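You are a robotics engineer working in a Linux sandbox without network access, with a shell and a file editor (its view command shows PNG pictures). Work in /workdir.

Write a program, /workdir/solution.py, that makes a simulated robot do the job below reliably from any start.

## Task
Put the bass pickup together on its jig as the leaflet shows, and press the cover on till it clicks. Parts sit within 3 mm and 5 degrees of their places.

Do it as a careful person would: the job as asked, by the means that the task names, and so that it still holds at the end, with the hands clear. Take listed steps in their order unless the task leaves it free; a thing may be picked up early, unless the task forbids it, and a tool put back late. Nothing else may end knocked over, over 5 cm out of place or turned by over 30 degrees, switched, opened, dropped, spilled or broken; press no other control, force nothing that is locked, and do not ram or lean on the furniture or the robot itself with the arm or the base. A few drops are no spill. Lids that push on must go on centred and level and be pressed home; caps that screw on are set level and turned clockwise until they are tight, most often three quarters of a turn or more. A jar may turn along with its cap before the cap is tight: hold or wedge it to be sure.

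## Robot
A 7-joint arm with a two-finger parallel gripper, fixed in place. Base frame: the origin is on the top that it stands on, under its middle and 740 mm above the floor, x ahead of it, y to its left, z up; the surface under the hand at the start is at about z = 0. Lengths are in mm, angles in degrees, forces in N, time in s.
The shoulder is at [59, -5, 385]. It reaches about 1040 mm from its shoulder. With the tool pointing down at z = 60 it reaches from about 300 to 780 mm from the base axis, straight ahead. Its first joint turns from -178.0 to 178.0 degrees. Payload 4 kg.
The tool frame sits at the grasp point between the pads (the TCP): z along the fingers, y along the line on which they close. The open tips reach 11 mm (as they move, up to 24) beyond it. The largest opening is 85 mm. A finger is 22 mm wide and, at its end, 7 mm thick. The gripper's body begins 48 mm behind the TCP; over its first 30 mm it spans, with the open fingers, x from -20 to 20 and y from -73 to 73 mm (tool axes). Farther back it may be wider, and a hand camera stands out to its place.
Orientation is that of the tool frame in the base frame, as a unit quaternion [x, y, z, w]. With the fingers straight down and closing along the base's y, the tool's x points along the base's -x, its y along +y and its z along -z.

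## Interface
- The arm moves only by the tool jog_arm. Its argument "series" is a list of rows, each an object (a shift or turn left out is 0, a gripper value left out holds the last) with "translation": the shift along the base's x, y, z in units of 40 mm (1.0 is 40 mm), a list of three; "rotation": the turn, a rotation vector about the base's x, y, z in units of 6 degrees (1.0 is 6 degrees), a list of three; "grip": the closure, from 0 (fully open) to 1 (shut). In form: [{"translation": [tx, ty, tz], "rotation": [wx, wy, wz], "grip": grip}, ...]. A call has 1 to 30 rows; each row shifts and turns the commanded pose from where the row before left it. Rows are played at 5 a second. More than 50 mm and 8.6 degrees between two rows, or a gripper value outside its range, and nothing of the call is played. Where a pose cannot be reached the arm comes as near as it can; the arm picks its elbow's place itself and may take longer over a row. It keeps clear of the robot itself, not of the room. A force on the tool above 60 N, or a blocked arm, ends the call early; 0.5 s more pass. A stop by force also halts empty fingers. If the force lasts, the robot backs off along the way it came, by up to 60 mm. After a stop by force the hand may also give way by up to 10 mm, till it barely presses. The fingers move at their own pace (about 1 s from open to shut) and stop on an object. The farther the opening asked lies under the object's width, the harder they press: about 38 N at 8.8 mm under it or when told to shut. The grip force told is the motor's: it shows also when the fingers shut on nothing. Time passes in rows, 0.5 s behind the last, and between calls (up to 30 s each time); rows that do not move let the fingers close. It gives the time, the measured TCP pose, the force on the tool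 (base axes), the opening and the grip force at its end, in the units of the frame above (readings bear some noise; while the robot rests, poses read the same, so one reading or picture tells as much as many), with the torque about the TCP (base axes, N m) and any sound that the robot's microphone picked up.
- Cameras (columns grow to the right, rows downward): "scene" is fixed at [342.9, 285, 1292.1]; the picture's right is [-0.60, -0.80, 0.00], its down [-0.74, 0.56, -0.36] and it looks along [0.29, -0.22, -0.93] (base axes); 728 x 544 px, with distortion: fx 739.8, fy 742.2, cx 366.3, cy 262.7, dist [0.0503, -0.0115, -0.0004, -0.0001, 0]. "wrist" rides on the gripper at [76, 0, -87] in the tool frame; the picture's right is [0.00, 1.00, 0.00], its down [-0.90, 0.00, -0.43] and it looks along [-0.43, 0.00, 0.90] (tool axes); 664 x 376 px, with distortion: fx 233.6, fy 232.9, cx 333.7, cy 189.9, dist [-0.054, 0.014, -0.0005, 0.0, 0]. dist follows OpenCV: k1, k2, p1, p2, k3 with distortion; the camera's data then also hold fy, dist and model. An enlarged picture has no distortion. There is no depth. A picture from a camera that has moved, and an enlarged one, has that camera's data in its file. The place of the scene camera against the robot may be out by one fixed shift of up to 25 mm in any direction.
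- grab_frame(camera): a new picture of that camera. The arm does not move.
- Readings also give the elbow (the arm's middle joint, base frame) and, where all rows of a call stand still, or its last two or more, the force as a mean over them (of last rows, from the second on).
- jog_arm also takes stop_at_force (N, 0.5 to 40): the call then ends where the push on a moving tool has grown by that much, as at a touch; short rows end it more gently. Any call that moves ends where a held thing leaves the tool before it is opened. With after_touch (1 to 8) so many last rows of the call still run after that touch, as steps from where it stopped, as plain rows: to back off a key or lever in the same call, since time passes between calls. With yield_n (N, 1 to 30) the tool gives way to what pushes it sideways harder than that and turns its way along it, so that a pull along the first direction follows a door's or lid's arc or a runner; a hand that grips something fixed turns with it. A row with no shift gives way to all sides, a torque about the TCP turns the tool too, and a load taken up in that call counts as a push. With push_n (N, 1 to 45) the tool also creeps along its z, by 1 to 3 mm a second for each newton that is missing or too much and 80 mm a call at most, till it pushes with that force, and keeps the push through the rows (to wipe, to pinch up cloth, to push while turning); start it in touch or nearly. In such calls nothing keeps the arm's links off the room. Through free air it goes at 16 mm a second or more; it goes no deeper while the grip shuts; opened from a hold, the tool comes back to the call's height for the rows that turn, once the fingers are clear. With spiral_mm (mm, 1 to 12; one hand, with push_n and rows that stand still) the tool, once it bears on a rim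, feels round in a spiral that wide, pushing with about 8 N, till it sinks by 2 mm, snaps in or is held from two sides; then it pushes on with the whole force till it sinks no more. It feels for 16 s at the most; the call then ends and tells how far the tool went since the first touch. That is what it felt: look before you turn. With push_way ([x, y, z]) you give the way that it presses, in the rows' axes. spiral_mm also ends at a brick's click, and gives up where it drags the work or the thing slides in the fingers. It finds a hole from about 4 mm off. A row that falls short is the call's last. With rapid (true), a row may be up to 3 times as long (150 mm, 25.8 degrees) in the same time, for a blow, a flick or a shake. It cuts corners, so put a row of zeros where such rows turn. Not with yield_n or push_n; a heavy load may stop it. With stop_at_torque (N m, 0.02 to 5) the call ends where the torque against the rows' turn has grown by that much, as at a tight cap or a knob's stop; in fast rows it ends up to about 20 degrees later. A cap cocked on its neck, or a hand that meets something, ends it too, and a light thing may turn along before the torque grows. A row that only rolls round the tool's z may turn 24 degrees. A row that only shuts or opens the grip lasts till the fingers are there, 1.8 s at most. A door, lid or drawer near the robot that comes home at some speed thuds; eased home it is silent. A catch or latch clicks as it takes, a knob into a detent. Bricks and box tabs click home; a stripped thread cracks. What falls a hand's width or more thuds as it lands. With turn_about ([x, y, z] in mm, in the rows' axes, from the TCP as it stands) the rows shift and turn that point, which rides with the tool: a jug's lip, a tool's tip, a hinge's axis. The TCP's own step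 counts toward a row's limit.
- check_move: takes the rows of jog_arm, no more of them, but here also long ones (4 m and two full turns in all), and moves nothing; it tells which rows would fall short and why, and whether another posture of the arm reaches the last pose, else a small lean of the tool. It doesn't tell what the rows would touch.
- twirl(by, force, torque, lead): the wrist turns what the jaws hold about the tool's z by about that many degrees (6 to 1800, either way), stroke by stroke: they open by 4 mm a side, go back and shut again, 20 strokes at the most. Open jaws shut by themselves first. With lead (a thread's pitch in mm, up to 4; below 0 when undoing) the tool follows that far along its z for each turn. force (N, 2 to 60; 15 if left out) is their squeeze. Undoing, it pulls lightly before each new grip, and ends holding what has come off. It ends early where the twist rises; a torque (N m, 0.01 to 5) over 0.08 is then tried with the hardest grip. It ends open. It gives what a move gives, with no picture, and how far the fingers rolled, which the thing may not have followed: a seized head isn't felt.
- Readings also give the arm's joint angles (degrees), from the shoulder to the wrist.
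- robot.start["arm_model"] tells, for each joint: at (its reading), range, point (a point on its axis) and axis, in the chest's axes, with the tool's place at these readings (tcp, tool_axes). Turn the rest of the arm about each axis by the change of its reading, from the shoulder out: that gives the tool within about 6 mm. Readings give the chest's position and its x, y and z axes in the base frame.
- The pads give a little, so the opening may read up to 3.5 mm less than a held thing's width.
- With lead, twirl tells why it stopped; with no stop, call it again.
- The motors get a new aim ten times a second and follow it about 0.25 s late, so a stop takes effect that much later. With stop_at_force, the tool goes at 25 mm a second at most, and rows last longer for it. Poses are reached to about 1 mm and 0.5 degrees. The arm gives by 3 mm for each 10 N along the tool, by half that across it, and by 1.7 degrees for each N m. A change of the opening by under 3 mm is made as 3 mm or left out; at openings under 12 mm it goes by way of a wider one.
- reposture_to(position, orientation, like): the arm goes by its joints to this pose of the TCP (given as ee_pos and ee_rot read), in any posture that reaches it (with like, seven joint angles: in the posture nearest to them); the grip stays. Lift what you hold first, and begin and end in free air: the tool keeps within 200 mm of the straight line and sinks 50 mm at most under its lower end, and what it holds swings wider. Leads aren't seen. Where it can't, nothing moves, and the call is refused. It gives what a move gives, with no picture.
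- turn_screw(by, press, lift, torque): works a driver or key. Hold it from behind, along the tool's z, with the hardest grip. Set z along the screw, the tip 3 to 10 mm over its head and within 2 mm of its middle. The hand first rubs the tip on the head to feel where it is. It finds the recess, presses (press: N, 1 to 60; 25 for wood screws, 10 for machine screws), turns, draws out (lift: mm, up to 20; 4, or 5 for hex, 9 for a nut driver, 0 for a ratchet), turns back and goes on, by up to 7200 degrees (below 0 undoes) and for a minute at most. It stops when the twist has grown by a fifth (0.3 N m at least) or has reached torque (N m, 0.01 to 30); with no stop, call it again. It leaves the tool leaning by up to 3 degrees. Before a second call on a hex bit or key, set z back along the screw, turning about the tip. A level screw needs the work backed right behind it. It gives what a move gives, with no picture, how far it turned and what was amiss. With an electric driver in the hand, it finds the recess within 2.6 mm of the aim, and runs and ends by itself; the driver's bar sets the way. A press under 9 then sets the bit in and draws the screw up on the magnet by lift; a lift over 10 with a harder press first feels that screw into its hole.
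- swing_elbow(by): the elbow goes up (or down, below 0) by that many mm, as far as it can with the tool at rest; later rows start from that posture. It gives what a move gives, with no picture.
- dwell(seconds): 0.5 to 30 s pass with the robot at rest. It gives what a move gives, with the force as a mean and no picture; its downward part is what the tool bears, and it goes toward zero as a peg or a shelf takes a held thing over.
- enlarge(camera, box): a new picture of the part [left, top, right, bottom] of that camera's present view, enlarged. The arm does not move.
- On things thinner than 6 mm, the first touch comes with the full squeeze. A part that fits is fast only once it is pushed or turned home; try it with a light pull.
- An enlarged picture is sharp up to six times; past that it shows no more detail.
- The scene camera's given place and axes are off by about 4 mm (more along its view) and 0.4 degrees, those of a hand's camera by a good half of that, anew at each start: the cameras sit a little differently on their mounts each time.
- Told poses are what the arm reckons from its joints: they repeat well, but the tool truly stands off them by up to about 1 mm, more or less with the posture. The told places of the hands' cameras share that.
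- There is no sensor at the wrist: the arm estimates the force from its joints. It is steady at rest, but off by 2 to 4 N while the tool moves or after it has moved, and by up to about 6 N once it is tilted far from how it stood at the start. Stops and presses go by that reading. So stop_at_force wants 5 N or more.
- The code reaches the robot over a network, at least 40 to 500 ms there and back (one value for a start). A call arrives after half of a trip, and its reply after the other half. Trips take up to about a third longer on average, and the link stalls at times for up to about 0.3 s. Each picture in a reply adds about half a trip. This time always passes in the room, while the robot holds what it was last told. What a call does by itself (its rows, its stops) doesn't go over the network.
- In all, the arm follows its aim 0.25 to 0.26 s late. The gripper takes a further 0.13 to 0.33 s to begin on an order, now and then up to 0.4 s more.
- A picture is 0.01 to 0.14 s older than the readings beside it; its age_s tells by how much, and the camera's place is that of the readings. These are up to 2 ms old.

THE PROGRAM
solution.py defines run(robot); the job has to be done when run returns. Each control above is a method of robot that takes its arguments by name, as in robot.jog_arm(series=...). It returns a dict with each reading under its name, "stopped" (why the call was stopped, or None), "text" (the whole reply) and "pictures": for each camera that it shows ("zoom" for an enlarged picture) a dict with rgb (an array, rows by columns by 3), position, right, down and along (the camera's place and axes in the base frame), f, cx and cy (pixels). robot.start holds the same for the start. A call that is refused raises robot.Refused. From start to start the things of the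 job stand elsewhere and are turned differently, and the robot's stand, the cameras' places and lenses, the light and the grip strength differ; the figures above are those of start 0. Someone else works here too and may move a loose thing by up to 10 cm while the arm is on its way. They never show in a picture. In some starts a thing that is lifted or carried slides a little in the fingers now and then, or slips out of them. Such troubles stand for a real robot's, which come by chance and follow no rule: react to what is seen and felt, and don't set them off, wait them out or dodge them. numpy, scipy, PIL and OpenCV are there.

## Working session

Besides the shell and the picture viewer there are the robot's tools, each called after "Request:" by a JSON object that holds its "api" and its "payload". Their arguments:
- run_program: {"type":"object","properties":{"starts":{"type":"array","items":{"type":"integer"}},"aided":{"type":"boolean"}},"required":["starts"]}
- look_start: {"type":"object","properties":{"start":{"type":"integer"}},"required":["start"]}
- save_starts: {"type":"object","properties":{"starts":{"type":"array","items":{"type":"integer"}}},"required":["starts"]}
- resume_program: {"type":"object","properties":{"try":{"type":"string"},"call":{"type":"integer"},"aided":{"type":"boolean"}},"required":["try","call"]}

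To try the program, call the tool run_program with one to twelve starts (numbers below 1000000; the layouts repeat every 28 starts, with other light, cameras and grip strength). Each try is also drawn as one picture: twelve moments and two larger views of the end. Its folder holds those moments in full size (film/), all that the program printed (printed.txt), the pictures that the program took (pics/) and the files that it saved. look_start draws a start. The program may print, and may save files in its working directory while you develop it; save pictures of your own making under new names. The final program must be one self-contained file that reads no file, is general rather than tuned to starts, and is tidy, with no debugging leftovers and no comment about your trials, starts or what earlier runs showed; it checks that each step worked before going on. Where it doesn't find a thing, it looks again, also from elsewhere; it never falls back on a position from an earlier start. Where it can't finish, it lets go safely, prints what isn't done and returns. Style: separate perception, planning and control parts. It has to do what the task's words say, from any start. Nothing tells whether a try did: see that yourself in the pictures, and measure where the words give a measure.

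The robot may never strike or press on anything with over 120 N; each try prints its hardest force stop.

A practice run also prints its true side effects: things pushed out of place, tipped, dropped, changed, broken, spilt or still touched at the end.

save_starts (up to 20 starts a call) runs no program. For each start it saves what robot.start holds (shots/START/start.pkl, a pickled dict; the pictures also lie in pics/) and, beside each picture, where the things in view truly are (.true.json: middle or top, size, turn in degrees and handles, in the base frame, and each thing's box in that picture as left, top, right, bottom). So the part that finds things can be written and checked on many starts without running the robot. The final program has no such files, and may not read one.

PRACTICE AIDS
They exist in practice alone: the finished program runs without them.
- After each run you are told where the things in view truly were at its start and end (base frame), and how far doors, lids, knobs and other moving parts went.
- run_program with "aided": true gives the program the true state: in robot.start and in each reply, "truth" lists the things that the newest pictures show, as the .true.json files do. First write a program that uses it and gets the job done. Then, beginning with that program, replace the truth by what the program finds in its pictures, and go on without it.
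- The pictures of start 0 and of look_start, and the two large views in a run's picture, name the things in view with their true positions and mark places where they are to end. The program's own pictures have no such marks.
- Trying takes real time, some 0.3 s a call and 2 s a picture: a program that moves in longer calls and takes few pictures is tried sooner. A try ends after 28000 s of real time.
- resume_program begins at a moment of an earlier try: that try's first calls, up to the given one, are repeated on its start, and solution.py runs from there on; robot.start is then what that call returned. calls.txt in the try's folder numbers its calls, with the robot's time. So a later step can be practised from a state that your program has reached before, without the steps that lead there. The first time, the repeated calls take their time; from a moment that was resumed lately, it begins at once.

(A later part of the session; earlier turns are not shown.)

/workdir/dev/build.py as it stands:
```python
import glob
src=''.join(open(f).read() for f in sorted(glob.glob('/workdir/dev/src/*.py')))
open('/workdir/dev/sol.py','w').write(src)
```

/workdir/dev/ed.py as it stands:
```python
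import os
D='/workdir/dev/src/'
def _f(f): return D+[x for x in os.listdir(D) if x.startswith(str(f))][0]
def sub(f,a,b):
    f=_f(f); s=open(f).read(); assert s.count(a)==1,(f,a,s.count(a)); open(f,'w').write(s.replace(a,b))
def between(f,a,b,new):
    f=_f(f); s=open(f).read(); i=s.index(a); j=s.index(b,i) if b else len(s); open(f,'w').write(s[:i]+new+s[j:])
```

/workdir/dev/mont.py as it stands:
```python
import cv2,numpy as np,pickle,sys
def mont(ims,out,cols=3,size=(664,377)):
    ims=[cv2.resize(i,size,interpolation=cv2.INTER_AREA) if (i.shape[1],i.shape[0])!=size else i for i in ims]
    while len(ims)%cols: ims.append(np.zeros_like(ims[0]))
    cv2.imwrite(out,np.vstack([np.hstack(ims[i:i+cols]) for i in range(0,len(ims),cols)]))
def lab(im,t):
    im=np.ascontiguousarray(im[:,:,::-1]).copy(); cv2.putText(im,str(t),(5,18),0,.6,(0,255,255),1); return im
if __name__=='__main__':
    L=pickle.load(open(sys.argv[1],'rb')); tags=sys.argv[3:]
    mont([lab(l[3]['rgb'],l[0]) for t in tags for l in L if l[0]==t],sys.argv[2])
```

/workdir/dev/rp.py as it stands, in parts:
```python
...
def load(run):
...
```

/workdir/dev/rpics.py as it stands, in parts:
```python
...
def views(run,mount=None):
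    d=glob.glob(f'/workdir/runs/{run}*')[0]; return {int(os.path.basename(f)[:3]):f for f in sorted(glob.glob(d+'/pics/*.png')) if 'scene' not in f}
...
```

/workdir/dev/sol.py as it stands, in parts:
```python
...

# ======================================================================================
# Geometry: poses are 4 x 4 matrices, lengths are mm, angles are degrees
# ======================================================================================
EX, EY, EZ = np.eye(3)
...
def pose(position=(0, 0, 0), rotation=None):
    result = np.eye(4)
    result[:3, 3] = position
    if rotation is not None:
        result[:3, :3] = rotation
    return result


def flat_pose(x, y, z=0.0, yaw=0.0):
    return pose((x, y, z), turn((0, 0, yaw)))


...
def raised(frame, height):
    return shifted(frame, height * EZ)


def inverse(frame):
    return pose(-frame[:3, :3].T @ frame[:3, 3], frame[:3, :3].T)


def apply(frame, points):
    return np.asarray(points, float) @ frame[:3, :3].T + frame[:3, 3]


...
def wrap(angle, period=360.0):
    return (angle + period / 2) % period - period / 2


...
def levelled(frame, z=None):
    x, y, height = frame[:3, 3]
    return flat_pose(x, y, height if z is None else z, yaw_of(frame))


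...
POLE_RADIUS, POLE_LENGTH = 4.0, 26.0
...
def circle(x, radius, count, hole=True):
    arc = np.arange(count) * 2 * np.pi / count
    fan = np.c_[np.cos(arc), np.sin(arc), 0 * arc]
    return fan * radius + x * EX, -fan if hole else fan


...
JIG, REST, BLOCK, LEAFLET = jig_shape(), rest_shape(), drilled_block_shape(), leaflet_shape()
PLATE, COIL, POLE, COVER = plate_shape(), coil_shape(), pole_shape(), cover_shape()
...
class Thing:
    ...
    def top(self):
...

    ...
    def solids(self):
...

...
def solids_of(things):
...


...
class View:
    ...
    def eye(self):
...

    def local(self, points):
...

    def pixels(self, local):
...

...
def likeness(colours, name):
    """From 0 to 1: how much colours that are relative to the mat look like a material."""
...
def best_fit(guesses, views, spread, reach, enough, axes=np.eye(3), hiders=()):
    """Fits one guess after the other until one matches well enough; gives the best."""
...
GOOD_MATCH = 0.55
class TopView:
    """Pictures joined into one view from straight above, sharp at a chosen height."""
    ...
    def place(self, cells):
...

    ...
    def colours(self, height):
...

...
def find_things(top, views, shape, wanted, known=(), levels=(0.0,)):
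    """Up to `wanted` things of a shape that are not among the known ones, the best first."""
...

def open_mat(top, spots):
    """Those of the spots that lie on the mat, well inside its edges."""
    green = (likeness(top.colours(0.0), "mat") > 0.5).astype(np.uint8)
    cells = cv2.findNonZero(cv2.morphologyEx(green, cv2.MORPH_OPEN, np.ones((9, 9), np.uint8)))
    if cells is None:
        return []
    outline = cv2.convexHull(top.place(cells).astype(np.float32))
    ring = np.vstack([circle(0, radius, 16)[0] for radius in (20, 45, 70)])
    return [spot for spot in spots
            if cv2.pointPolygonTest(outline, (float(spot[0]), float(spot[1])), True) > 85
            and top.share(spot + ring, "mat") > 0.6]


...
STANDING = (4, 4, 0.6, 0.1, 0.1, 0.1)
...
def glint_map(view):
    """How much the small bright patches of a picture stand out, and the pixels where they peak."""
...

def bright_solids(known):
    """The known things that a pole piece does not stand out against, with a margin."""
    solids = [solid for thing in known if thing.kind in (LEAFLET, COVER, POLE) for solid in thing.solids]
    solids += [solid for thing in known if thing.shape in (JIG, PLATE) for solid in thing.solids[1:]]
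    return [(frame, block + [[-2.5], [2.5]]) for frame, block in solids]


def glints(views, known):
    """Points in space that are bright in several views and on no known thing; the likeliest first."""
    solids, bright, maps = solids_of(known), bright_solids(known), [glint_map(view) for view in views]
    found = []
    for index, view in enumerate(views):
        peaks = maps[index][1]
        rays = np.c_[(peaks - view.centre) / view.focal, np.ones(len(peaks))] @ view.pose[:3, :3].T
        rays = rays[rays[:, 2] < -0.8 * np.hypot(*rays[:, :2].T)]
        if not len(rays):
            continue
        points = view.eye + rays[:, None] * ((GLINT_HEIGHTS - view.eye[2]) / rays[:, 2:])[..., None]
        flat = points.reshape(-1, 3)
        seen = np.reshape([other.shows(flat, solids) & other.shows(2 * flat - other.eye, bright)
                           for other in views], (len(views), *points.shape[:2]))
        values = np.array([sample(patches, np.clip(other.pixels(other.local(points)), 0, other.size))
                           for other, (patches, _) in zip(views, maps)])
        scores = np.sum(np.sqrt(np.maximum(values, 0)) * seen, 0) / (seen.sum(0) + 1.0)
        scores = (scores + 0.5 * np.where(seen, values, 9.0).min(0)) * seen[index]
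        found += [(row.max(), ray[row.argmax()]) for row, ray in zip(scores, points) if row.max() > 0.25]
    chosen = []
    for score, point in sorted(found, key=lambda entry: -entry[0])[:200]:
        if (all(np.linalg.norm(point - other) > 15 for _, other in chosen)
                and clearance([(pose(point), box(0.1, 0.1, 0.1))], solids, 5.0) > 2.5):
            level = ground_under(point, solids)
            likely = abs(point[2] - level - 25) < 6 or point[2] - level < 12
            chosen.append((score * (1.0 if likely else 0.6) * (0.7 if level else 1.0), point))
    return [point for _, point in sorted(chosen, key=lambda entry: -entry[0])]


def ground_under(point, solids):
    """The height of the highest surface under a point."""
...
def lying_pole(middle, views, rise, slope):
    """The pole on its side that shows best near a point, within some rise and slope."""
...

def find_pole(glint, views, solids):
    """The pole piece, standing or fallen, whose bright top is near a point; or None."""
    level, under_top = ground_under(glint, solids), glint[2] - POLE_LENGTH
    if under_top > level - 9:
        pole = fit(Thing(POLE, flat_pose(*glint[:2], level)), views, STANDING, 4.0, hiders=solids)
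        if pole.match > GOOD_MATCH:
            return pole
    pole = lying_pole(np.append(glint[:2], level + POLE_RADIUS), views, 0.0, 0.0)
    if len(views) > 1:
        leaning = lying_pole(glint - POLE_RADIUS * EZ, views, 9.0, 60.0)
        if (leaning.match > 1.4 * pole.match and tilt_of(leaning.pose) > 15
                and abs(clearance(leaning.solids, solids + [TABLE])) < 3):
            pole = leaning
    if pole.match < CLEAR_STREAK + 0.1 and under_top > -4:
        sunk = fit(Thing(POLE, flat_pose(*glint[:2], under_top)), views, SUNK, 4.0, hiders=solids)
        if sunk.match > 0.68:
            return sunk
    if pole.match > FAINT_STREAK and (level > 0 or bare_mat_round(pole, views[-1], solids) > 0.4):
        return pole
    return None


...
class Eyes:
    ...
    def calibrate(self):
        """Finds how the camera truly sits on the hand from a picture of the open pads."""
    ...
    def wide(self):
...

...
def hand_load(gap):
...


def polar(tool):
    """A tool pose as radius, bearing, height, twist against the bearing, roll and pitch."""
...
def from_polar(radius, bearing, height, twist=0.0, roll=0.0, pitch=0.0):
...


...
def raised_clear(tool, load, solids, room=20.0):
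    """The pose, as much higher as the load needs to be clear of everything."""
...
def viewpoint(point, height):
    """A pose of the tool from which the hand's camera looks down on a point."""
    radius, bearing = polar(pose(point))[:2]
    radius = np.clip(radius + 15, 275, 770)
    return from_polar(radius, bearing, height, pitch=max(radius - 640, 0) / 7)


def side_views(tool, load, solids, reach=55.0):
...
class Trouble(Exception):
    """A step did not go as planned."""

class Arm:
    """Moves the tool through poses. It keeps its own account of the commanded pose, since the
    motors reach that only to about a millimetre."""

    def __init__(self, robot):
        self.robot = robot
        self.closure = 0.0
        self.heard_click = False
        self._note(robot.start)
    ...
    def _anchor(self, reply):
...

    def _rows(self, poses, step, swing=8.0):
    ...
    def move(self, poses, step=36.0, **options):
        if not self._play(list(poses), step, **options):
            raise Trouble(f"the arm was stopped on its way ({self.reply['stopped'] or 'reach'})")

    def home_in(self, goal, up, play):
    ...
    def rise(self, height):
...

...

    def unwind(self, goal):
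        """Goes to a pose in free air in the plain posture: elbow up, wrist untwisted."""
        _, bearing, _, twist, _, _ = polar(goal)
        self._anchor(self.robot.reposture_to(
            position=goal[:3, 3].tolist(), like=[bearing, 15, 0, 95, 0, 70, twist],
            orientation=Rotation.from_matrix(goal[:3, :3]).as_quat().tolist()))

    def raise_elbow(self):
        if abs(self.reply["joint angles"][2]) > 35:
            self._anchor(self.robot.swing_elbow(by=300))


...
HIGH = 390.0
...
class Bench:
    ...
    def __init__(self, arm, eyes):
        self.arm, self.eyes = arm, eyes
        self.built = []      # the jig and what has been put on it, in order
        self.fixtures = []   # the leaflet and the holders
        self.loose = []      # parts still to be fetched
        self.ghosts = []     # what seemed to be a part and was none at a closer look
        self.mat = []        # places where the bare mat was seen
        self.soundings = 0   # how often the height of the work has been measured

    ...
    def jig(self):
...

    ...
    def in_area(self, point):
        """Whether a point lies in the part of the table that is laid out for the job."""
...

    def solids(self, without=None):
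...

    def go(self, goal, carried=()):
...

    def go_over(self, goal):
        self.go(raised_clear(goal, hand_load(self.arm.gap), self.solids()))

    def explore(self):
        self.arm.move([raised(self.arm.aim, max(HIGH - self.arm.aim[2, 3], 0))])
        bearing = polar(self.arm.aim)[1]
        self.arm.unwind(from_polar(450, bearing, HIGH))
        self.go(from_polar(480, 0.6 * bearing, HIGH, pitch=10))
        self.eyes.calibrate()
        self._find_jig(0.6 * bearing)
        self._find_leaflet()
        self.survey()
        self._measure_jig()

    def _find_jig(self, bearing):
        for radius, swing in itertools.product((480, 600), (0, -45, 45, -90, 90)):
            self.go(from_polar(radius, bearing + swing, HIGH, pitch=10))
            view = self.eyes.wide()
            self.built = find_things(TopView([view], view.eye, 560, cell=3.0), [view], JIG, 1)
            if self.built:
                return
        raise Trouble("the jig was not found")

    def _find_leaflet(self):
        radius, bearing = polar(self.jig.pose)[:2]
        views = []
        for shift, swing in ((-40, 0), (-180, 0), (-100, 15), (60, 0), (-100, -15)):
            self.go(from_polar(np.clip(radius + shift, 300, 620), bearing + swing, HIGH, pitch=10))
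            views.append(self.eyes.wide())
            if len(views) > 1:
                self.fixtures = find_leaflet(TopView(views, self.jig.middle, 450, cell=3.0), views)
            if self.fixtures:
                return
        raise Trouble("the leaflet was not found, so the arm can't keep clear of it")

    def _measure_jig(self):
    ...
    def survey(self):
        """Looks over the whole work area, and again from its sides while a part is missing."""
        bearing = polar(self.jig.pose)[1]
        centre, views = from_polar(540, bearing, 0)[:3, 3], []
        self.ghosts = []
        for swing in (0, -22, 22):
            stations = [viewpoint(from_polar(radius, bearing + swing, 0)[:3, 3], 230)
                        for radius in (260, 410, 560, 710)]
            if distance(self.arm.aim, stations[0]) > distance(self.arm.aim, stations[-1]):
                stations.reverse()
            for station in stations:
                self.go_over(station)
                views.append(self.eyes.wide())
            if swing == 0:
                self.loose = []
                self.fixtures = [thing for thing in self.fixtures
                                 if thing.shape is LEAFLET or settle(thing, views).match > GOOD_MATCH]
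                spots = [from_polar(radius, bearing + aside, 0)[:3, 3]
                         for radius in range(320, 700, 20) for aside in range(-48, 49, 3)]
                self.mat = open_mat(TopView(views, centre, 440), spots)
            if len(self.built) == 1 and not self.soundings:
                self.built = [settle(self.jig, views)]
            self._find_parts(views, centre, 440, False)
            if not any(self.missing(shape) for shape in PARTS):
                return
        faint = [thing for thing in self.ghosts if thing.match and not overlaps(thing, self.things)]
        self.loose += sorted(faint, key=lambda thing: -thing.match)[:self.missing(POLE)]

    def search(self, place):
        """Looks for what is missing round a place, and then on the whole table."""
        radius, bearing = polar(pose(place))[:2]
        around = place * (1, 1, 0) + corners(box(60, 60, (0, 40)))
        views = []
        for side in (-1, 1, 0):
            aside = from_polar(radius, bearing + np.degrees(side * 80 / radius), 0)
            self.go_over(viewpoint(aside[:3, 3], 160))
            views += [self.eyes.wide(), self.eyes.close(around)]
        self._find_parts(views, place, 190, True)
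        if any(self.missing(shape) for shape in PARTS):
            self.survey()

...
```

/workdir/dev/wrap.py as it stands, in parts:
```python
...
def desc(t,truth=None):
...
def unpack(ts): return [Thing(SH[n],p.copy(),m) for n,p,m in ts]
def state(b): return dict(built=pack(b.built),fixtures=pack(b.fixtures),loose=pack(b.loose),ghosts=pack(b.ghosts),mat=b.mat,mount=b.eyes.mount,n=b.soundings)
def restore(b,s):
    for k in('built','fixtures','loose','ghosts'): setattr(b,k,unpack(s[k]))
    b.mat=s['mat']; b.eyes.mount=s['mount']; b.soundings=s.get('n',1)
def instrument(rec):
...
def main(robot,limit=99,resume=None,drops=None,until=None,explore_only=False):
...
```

View /workdir/v/a.png

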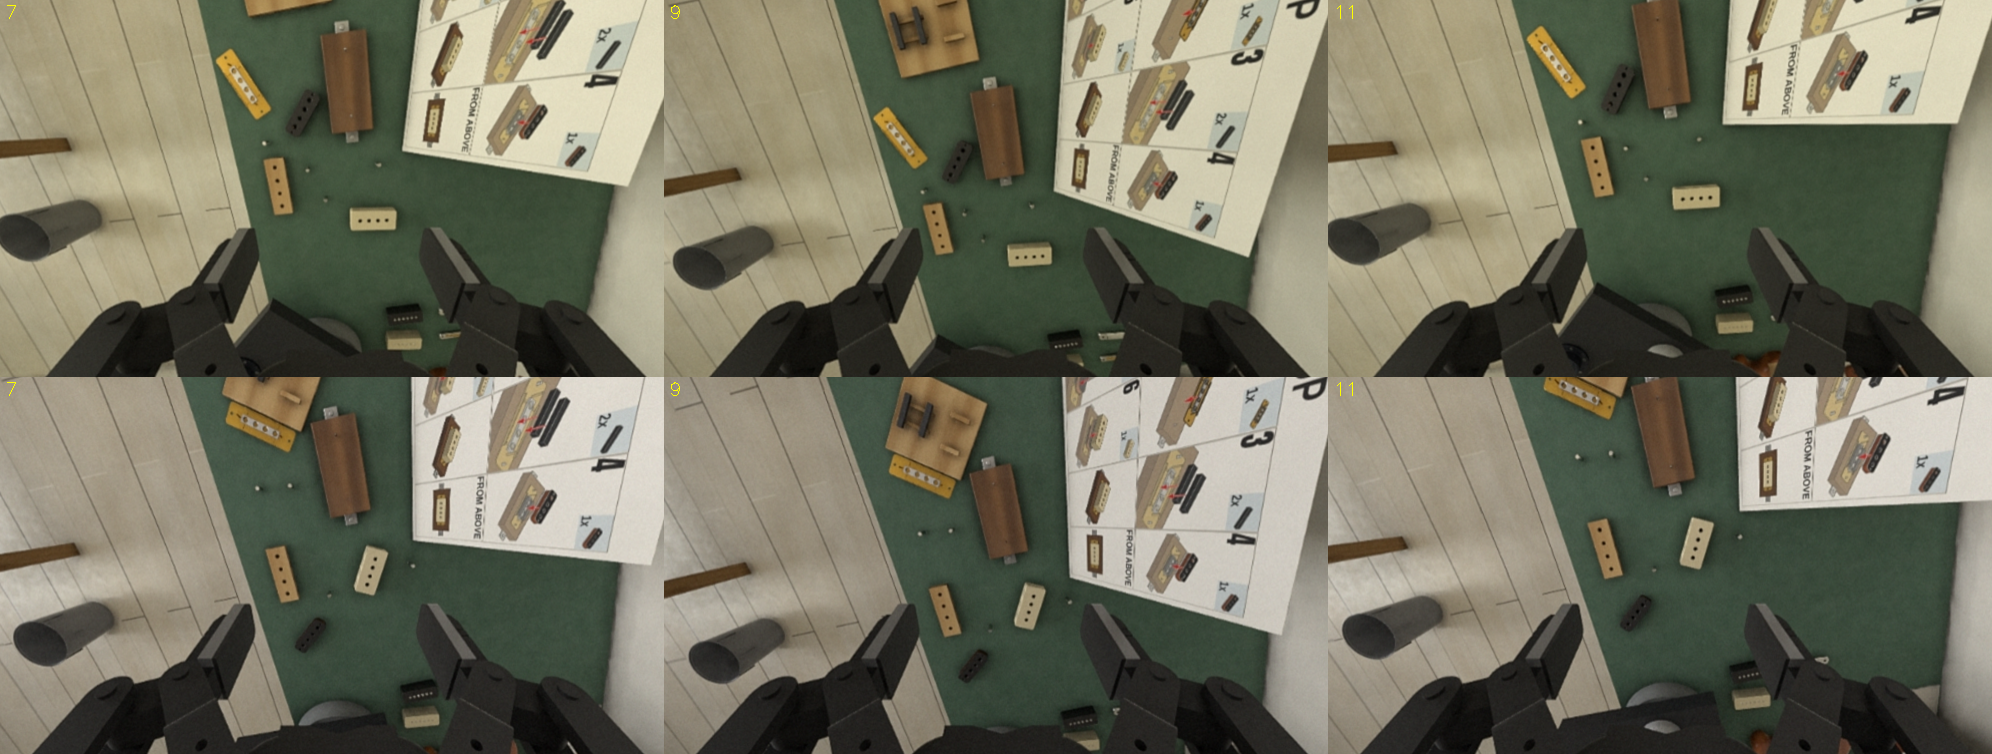

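```bash
cd /workdir; python3 - <<'EOF'
import sys; sys.path.insert(0,'/workdir/dev')
from rp import *
for s in (36,31,32,35,37,38,39,40):
    st,calls=pickle.load(open(f'/workdir/runs/034_start{s}/rec.pkl','rb'))
    t=pose(st['ee_pos'],Rotation.from_quat(st['ee_rot']).as_matrix())
    al=lambda r:[l[-16:] for l in r['text'].split('\n') if 'allow' in l] if isinstance(r,dict) else r
    print(s,polar(t).round()[:4],calls[1][2]['joint angles'],al(calls[1][2]),'->',calls[2][2].get('joint angles') if isinstance(calls[2][2],dict) else None,al(calls[2][2]))
st,calls=pickle.load(open(f'/workdir/runs/034_start32/rec.pkl','rb'))
a=np.hstack([cv2.resize(st['pictures']['scene']['rgb'],(503,376)),st['pictures']['wrist']['rgb']]); cv2.imwrite('/workdir/v/a.png',a[...,::-1])
EOF
```

```text
36 [382.  28. 332. 152.] [-6.4, 16.0, -43.6, 95.5, 11.4, 73.1, 140.5] [': [330.0, -90.0]'] -> [30.1, 20.4, 3.9, 84.4, -1.5, 75.5, 1.8] []
31 [ 484.   -3.  256. -177.] [28.0, 30.3, 52.2, 79.0, -23.7, 82.0, -156.4] [': [50.0, -360.0]'] -> [3.2, 20.2, 9.1, 84.8, -3.4, 75.2, 3.2] []
32 [452.  86. 284.  94.] [78.9, 21.0, -10.5, 83.8, 3.9, 75.4, 90.4] [': [10.0, -140.0]'] -> None ('it found no way there; nothing moved',)
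35 [434. -96. 265. -84.] [-91.8, 18.0, 6.2, 87.8, -2.0, 74.3, -81.7] [' [100.0, -320.0]'] -> [-95.0, 20.2, 2.0, 84.6, -0.8, 75.1, 1.1] []
37 [ 469.   -5.  263. -175.] [27.1, 28.0, 51.9, 82.0, -22.1, 80.3, -154.9] [': [50.0, -360.0]'] -> [2.9, 20.3, 11.5, 84.5, -4.0, 75.7, 4.1] []
38 [483.  64. 286. 116.] [56.8, 25.1, -10.2, 77.6, 4.4, 77.4, 112.9] [': [340.0, -70.0]'] -> [63.0, 20.3, -0.4, 84.5, 0.0, 75.2, 0.2] []
39 [ 486.  -20.  354. -160.] [8.2, 29.5, 47.3, 78.3, -21.6, 81.4, -141.5] [': [60.0, -360.0]'] -> [-15.1, 20.2, 7.1, 84.6, -2.5, 75.3, 2.4] []
40 [396.  23. 340. 157.] [-12.5, 18.9, -47.5, 93.4, 14.4, 74.0, 142.5] [': [340.0, -80.0]'] -> [28.0, 20.3, 7.8, 84.5, -2.9, 75.4, 2.9] []
```

View /workdir/v/a.png

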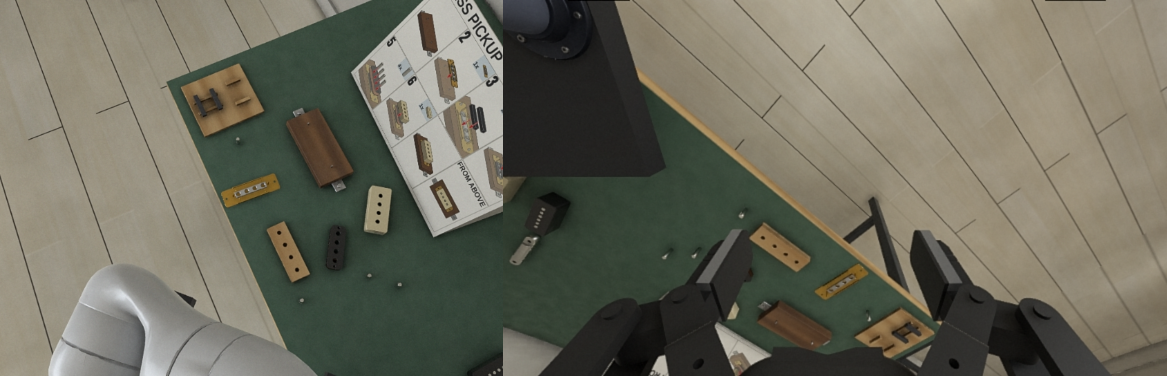

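```bash
cd /workdir; cat > /tmp/e.py <<'EOF'
import sys; sys.path.insert(0,'/workdir/dev')
from ed import sub, between
sub(35,'''    """For many poses of the leaflet: how well its lower edge and both sides part paper from mat."""
''','''    """For many poses of the leaflet: how well its lower edge and both sides part paper from mat.

    What no picture shows counts a little, so that one of the three edges may be out of sight.
    """
''')
sub(35,'''    return parted.mean(2).prod(1) ** (1 / 3)
''','''    return np.where(colours.any(4).all(2), parted, 0.3).mean(2).prod(1) ** (1 / 3)
''')
sub(70,'''        for shift, swing in ((-40, 0), (-180, 0), (-100, 15), (60, 0), (-100, -15)):
            self.go(from_polar(np.clip(radius + shift, 300, 620), bearing + swing, HIGH, pitch=10))
''','''        for shift, swing, pitch in ((-120, 0, 10), (0, 0, 26), (-60, 15, 20), (-60, -15, 20), (-240, 0, 5)):
            self.go(from_polar(np.clip(radius + shift, 330, 620), bearing + swing, HIGH, pitch=pitch))
''')
EOF
python3 /tmp/e.py; python3 dev/build.py; cat > solution.py <<'EOF'
import sys; sys.path.insert(0,'/workdir/dev')
from sol import *
def run(robot):
    a=Arm(robot); a.move([raised(a.aim,HIGH-a.aim[2,3])])
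    def chk(poses): return robot.check_move(series=a._rows(poses,1000.,90.)[:30])['text']
    r,b,h,t,_,_=polar(a.aim)
    print(chk([from_polar(r,b,h,t-k) for k in (10,20,40,60,94)])[:700])
    for f in (0.8,0.6):
        try: a.unwind(from_polar(450,f*b,HIGH)); print(f,a.reply['joint angles'],a.reply['text'][-200:]); break
        except robot.Refused as e: print(f,e)
    for r,h in ((300,230),(450,390),(450,230),(600,230),(450,40)):
        o=[]
        for b in (50,60,70,80,90,100):
            p=polar(a.aim); ok='every row is in reach' in chk([from_polar(*(p+(np.array([r,b,h,0,0,0])-p)*k)) for k in (.25,.5,.75,1)]); o.append(int(ok))
        print(r,h,o)
EOF
```

```text
(no output)
```

Request:
{"api": "run_program", "payload": {"starts": [32], "aided": true}}

```text
start 32: the program ran to its end; ended at 10 s after 33 calls; force stops 0; side effects: none; picture: runs/035_start32/film.png
truly, at the start (base frame, mm): pickup base plate middle [411.0, 466.0, 9.0], turned -49.0 degrees; ferrite bar middle [584.0, 615.0, 18.0], turned -134.0 degrees; ferrite bar middle [555.0, 643.0, 18.0], turned -134.0 degrees; pole piece middle [505.0, 531.0, 13.0], turned -147.0 degrees; pole piece middle [323.0, 118.0, 13.0], turned 125.0 degrees; pole piece middle [227.0, 290.0, 13.0], turned -138.0 degrees; pole piece middle [319.0, 179.0, 13.0], turned 142.0 degrees; wound coil middle [354.0, 255.0, 7.0], turned 10.0 degrees; pickup cover middle [460.0, 197.0, 12.0], turned 9.0 degrees; drilled block middle [311.0, 346.0, 7.0], turned -135.0 degrees
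truly, at the end (base frame, mm): pickup base plate middle [411.0, 466.0, 9.0], turned -49.0 degrees; pole piece middle [505.0, 531.0, 13.0], turned -147.0 degrees; pole piece middle [227.0, 290.0, 13.0], turned -138.0 degrees; pole piece middle [319.0, 179.0, 13.0], turned 142.0 degrees; wound coil middle [354.0, 255.0, 7.0], turned 10.0 degrees; pickup cover middle [460.0, 197.0, 12.0], turned 9.0 degrees; drilled block middle [311.0, 346.0, 7.0], turned -135.0 degrees
every row is in reach
0.8 [74.6, 20.3, 8.3, 84.7, -2.9, 75.4, 2.9] finger_force: 0.0
joint angles: [74.6, 20.3, 8.3, 84.7, -2.9, 75.4, 2.9]
elbow: [104.0, 140.1, 779.1]
chest position: [0.1, -0.1, 384.7]
chest axes: [[1.0, 0.0, 0.0], [0.0, 1.0, 0.0], [0.0, 0.0, 1.0]]
300 230 [1, 1, 1, 1, 1, 1]
450 390 [1, 1, 1, 1, 1, 1]
450 230 [1, 1, 1, 1, 1, 1]
600 230 [1, 1, 1, 1, 1, 1]
450 40 [1, 1, 1, 1, 1, 1]
```

```bash
cd /workdir; python3 - <<'EOF'
import sys; sys.path.insert(0,'/workdir/dev')
from rp import *
S=pickle.load(open('/workdir/runs/034_start36/states.pkl','rb')); s=S[max(S)]
print([t.top.round().astype(int).tolist() for t in unpack(s['ghosts'])])
EOF
for s in 36 31 35 37 40; do grep THING runs/034_start$s/log.txt | grep -v leaflet | sed 's/.*THING //; s/\[[^]]*\] y[-0-9]* / /; s/\[[0-9., ]*\]$//; s/  */ /g' | cut -c1-60 | tr '\n' ';'; echo; done
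```

```text
[[673, -12, 6], [695, 44, 6], [526, 4, 22], [863, 107, 6], [848, 111, 6], [829, 94, 26], [881, 107, 6], [913, 107, 6], [491, 5, 26], [381, 95, 20]]
jig t0.0 m0.99;parts rest t0.0 m1.00 | e[ 0.5 0.5 -4.5] y-0 t0 ;drilled block t0.0 m0.74 | e[ 0.5 0.4 -0.2] y-0 t0 ;base plate t0.0 m0.95 | e[ 0.5 0. -6.4] y-0 t0 ;coil t0.0 m0.74 | e[ 0.1 0. -0.4] y-1 t0 ;cover t0.0 m0.98 | e[ 0.4 -0.3 -0.2] y-0 t0 ;ferrite bar t0.0 m0.97 | e[ 0.4 -0.7 -0.1] y-0 t0 ;ferrite bar t0.0 m0.82 | e[ 0.4 -0.8 -0. ] y0 t0 ;pole piece t0.0 m0.76 | e[-0.2 0.2 -0. ] y-58 t0 ;pole piece t0.0 m0.73 | e[-0.3 -0.2 -0. ] y-74 t0 ;pole piece t0.0 m0.85 | e[-0.2 -0.2 -0. ] y90 t0 ;pole piece t0.0 m0.73 | e[ 0.1 -0.4 0. ] y-58 t0 ;
jig t0.0 m0.97;parts rest t0.0 m0.85 | e[ 1.4 1.7 -4.9] y0 t0 ;drilled block t0.0 m0.91 | e[ 1.1 0.4 -0.4] y0 t0 ;base plate t5.2 m0.95 | e[ 1.3 0.3 -6. ] y-0 t4 ;coil t0.0 m0.74 | e[ 1. 0.2 -0.3] y1 t0 ;cover t0.0 m0.98 | e[ 0.6 -0.2 0.5] y-0 t0 ;ferrite bar t0.0 m0.97 | e[ 1. -0.1 -0.4] y0 t0 ;ferrite bar t0.0 m0.87 | e[ 1.4 -0.6 -0.1] y0 t0 ;pole piece t0.0 m0.69 | e[0.1 0.1 0. ] y15 t0 ;pole piece t0.0 m0.88 | e[0.2 0.1 0. ] y55 t0 ;pole piece t0.0 m0.67 | e[ 1.3 -0.4 -0. ] y-71 t0 ;pole piece t0.0 m0.80 | e[0.3 0.2 0. ] y37 t0 ;
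jig t0.0 m0.99;parts rest t0.0 m0.60 | e[ 0.9 0.2 -4.3] y0 t0 ;drilled block t0.0 m0.79 | e[1. 0.4 0.4] y-0 t0 ;base plate t0.0 m0.98 | e[ 1.1 -0.5 -6.1] y-0 t0 ;coil t0.0 m0.90 | e[1.1 0.6 0.1] y0 t0 ;cover t0.0 m0.99 | e[0.1 0.4 0.6] y-0 t0 ;ferrite bar t2.4 m0.98 | e[ 0.2 -0.4 -0.1] y2 t0 ;pole piece t0.0 m0.80 | e[-0.4 0.4 0. ] y-50 t0 ;pole piece t0.0 m0.71 | e[-0.2 0.8 0. ] y-5 t0 ;pole piece t0.0 m0.80 | e[-0.1 0.8 -0. ] y57 t0 ;pole piece t0.0 m0.80 | e[-0.6 -0.5 2.2] y29 t0 ;ferrite bar t1.4 m0.92 | e[-0.5 -0.3 1.1] y1 t0 ;
jig t0.0 m0.98;parts rest t0.0 m0.71 | e[ 1.7 1. -4.4] y-0 t0 ;drilled block t0.0 m0.70 | e[2.2 0.2 0.3] y-0 t0 ;base plate t0.0 m0.93 | e[ 2. -0. -5.8] y0 t0 ;coil t0.0 m0.80 | e[ 2.2 -0.1 -0.1] y0 t0 ;cover t0.0 m0.94 | e[ 1. 0.1 -0.4] y-0 t0 ;ferrite bar t0.0 m1.00 | e[ 2.4 -0.4 -0.1] y0 t0 ;ferrite bar t0.0 m0.95 | e[ 1.9 -0.5 0. ] y0 t0 ;pole piece t0.0 m0.65 | e[ 0.9 0.3 -0. ] y-33 t0 ;pole piece t0.0 m0.67 | e[ 2.1 0.6 -0. ] y-42 t0 ;pole piece t0.0 m0.66 | e[ 1.7 -0.3 -0. ] y83 t0 ;pole piece t0.0 m0.75 | e[ 1.3 -0.4 0. ] y-11 t0 ;
jig t0.0 m0.98;parts rest t0.0 m0.77 | e[ 1.1 -1. -4. ] y-0 t0 ;drilled block t0.0 m0.66 | e[ 0.6 -0.1 -0.2] y0 t0 ;base plate t0.0 m0.92 | e[ 1. -0.8 -6.3] y0 t0 ;coil t0.0 m0.71 | e[ 1.2 -0.9 -0.3] y0 t0 ;cover t0.0 m0.82 | e[-0.2 -1.3 0.5] y-0 t0 ;ferrite bar t5.8 m0.94 | e[ 1.3 -0.4 -2.3] y-1 t0 ;ferrite bar t5.3 m0.85 | e[ 0.4 -0.6 -1.6] y3 t0 ;pole piece t0.0 m0.75 | e[ 0.2 -1.2 0. ] y-62 t0 ;pole piece t0.0 m0.95 | e[ 0.1 -1.1 0. ] y-28 t0 ;pole piece t0.0 m0.71 | e[-0.3 -0.6 0.1] y-50 t0 ;pole piece t0.0 m0.92 | e[ 0.3 -0.7 -0. ] y-74 t0 ;
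```

```bash
cd /workdir; cat > /tmp/e.py <<'EOF'
import sys; sys.path.insert(0,'/workdir/dev')
from ed import sub, between
between(35,'def open_mat(','''# ======================================================================================
# Perception: pole pieces''','''def mat_outline(top):
    """The outline of the mat, which covers the table, as far as it is in view."""
    green = (likeness(top.colours(0.0), "mat") > 0.5).astype(np.uint8)
    cells = cv2.findNonZero(cv2.morphologyEx(green, cv2.MORPH_OPEN, np.ones((9, 9), np.uint8)))
    return None if cells is None else cv2.convexHull(top.place(cells).astype(np.float32))


def depth_inside(outline, point):
    return cv2.pointPolygonTest(outline, (float(point[0]), float(point[1])), True)


def open_mat(top, outline, spots):
    """Those of the spots that lie on bare mat, well inside its edges."""
    ring = np.vstack([circle(0, radius, 16)[0] for radius in (20, 45, 70)])
    return [spot for spot in spots if depth_inside(outline, spot) > 85 and top.share(spot + ring, "mat") > 0.6]


''')
sub(35,'''def bright_solids(known):''','''def rays_through(view, pixels):
    return np.c_[(pixels - view.centre) / view.focal, np.ones(len(pixels))] @ view.pose[:3, :3].T


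def bright_solids(known):''')
sub(35,'''        peaks = maps[index][1]
        rays = np.c_[(peaks - view.centre) / view.focal, np.ones(len(peaks))] @ view.pose[:3, :3].T
''','''        rays = rays_through(view, maps[index][1])
''')
between(35,'def find_pole(','    pole = lying_pole(np.append','''def standing_pole(glint, level, views, solids):
    """The upright pole piece that fits best under a point, or under a glint close to it."""
    patches, peaks = glint_map(views[-1])
    rays = rays_through(views[-1], peaks[np.argsort(-patches[peaks[:, 1], peaks[:, 0]])[:4]])
    tops = views[-1].eye + rays * (level + POLE_LENGTH - views[-1].eye[2]) / rays[:, 2:]
    tops = [glint] + [top for top in tops if np.hypot(*(top - glint)[:2]) < 18]
    guesses = [Thing(POLE, flat_pose(*top[:2], level)) for top in tops]
    return best_fit(guesses, views, STANDING, 4.0, 0.7, hiders=solids)


def find_pole(glint, views, solids):
    """The pole piece, standing or fallen, whose bright top is near a point; or None."""
    level, under_top = ground_under(glint, solids), glint[2] - POLE_LENGTH
    pole = standing_pole(glint, level, views, solids)
    if pole.match > GOOD_MATCH + 0.05 * (under_top < level - 9):
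        return pole
''')
sub(70,'''        self.mat = []        # places where the bare mat was seen
''','''        self.outline = None  # of the mat
        self.mat = []        # places where the bare mat was seen
''')
sub(70,'''        radius, bearing = polar(pose(point))[:2]
        return 180 < radius < 860 and abs(wrap(bearing - polar(self.jig.pose)[1])) < 60
''','''        radius, bearing = polar(pose(point))[:2]
        behind_leaflet = apply(inverse(levelled(self.fixtures[0].pose)), point)[1]
        return (180 < radius < 860 and abs(wrap(bearing - polar(self.jig.pose)[1])) < 60
                and behind_leaflet < 150 and depth_inside(self.outline, point) > 4)
''')
sub(70,'''                spots = [from_polar(radius, bearing + aside, 0)[:3, 3]
                         for radius in range(320, 700, 20) for aside in range(-48, 49, 3)]
                self.mat = open_mat(TopView(views, centre, 440), spots)
''','''            self._map_mat(TopView(views, centre, 520, cell=2.5), bearing)
''')
sub(70,'''    def search(self, place):''','''    def _map_mat(self, top, bearing):
        self.outline = mat_outline(top)
        if self.outline is None:
            raise Trouble("the mat was not found")
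        spots = [from_polar(radius, bearing + aside, 0)[:3, 3]
                 for radius in range(320, 700, 20) for aside in range(-48, 49, 3)]
        self.mat = [spot for spot in open_mat(top, self.outline, spots) if self.in_area(spot)]

    def search(self, place):''')
between(70,'    def go_over(','    def _find_leaflet','''    def go_over(self, goal):
        """Goes to a place to look from, or as near to it as the arm reaches."""
        with contextlib.suppress(OutOfReach):
            self.go(raised_clear(goal, hand_load(self.arm.gap), self.solids()))

    def explore(self):
        self.arm.rise(max(HIGH - self.arm.aim[2, 3], 0))
        bearing = 0.6 * polar(self.arm.aim)[1]
        self.arm.unwind()
        self.go_over(from_polar(480, bearing, HIGH, pitch=10))
        self.eyes.calibrate()
        self._find_jig(bearing)
        self._find_leaflet()
        self.survey()
        self._measure_jig()

    def _find_jig(self, bearing):
        for swing, (radius, pitch) in itertools.product((0, -35, 35, -70, 70), ((480, 10), (520, 26))):
            self.go_over(from_polar(radius, bearing + swing, HIGH, pitch=pitch))
            view = self.eyes.wide()
            self.built = find_things(TopView([view], view.eye, 560, cell=3.0), [view], JIG, 1)
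            if self.built:
                return
        raise Trouble("the jig was not found")

''')
sub(70,'self.go(from_polar(np.clip(radius + shift, 330, 620)','self.go_over(from_polar(np.clip(radius + shift, 330, 620)')
sub(60,'''class Arm:''','''class OutOfReach(Trouble):
    """The arm came as near to a pose as it could."""


class Arm:''')
sub(60,'''            raise Trouble(f"the arm was stopped on its way ({self.reply['stopped'] or 'reach'})")
''','''            if "out of reach" in self.reply["text"] and not self.reply["stopped"]:
                raise OutOfReach("a pose was out of reach")
            raise Trouble(f"the arm was stopped on its way ({self.reply['stopped']})")
''')
between(60,'    def unwind(','    def raise_elbow','''    def unwind(self):
        """Takes the plain posture, elbow up and wrist untwisted, at about the same place in free air."""
        _, bearing, height = polar(self.aim)[:3]
        for radius, share in itertools.product((450, 410), (1.0, 0.8, 0.6)):
            goal = from_polar(radius, share * bearing, height)
            with contextlib.suppress(self.robot.Refused):
                self._anchor(self.robot.reposture_to(
                    position=goal[:3, 3].tolist(), like=[float(share * bearing), 15, 0, 95, 0, 70, 0],
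                    orientation=Rotation.from_matrix(goal[:3, :3]).as_quat().tolist()))
                return

''')
s=open('/workdir/dev/wrap.py').read()
s=s.replace("mat=b.mat,mount","mat=b.mat,outline=b.outline,mount").replace("b.mat=s['mat'];","b.mat=s['mat']; b.outline=s.get('outline',np.float32([[-2e3,-2e3],[2e3,-2e3],[2e3,2e3],[-2e3,2e3]]));")
open('/workdir/dev/wrap.py','w').write(s)
EOF
python3 /tmp/e.py; python3 dev/build.py; grep -h -o "out of reach.*" runs/0*/log.txt | sort | uniq -c | head -5; grep -h "EVENT" runs/0*/log.txt | grep -i "reach" | head -3 | cut -c1-250; python3 - <<'EOF'
import sys; sys.path.insert(0,'/workdir/dev')
from rp import *
V,T,calls=load('034_start36'); S=pickle.load(open('/workdir/runs/034_start36/states.pkl','rb')); s=S[max(S)]
known=[t for t in unpack(s['built'])+unpack(s['fixtures'])+unpack(s['loose']) if t.kind is not POLE]
for g in unpack(s['ghosts']):
    vs=[V[i] for i in V if V[i].kind=='enlarge' and i>10]; vs=[v for v in vs if np.linalg.norm(v.pixels(v.local(g.top[None]-8*EZ))-v.size/2)<70][:1]
    if vs: t0=time.time(); p=find_pole(g.top,vs,solids_of(known)); print(g.top.round(),p and desc(p,T),'%.1f'%(time.time()-t0))
EOF
cat > solution.py <<'EOF'
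import sys; sys.path.insert(0,'/workdir/dev')
import wrap
def run(robot): wrap.main(robot, limit=9)
EOF
```

```text
      1 out of reach, approached as far as the arm can: row 1 chest position: [-0.1, -0.3, 384.9] chest axes: [[1.0, 0.0, 0.0], [0.0, 1.0, 0.0], [0.0, 0.0, 1.0]
      4 out of reach, approached as far as the arm can: row 1 chest position: [-0.1, -0.3, 384.9] chest axes: [[1.0, 0.0, 0.0], [0.0, 1.0, 0.0], [0.0, 0.0, 1.0]]
      1 out of reach, approached as far as the arm can: row 1 chest position: [0.1, -0.1, 384.7] chest axes: [[1.0, 0.0, 0.0], [0.0, 1.0, 0.0], [0.0, 0.0, 1.
      1 out of reach, approached as far as the arm can: row 1 chest position: [0.1, -0.1, 384.7] chest axes: [[1.0, 0.0, 0.0], [0.0, 1.0, 0.0], [0.0, 0.0, 1.0
      1 out of reach, approached as far as the arm can: row 1 chest position: [0.1, -0.1, 384.7] chest axes: [[1.0, 0.0, 0.0], [0.0, 1.0, 0.0], [0.0, 0.0, 1.0]
 11    27 EVENT swing_elbow {'by': 300} | None | clock: 26.9 ee_pos: [500.8, -58.2, 85.2] ee_rot: [0.791, -0.581, 0.153, 0.114] wrist_force: [-0.5, -1.1, -0.8] wrist_torque: [-0.04, -0.16, -0.02] finger_gap: 85.0 finger_force: 0.0 joint angles: [17.0
 14    33 EVENT swing_elbow {'by': 300} | None | clock: 32.7 ee_pos: [500.7, -58.3, 85.2] ee_rot: [0.986, -0.065, -0.154, -0.01] wrist_force: [0.8, 0.2, -0.4] wrist_torque: [-0.02, 0.08, 0.09] finger_gap: 85.0 finger_force: 0.1 joint angles: [-9.6, 5
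 17    40 EVENT swing_elbow {'by': 300} | None | clock: 39.5 ee_pos: [500.8, -58.5, 85.4] ee_rot: [0.86, 0.473, 0.168, -0.092] wrist_force: [-0.8, -2.1, 0.3] wrist_torque: [0.42, -0.12, -0.12] finger_gap: 85.0 finger_force: 0.1 joint angles: [-33.6, 
[673. -12.   6.] pole piece [672.6 -20.4  -0. ] y0 t0.0 m0.87 | e[-0.4 -0.4 -0. ] y-90 t0 [0.0, 26.0] 0.4
[695.  44.   6.] pole piece [693.9  31.6   0. ] y0 t0.0 m0.81 | e[-0.1 -0.4  0. ] y-58 t0 [0.0, 26.0] 0.3
[526.   4.  22.] None 0.3
[863. 107.   6.] None 0.4
[848. 111.   6.] None 0.4
[829.  94.  26.] None 0.5
[881. 107.   6.] None 0.4
[913. 107.   6.] None 0.4
[491.   5.  26.] None 0.6
[381.  95.  20.] None 0.5
```

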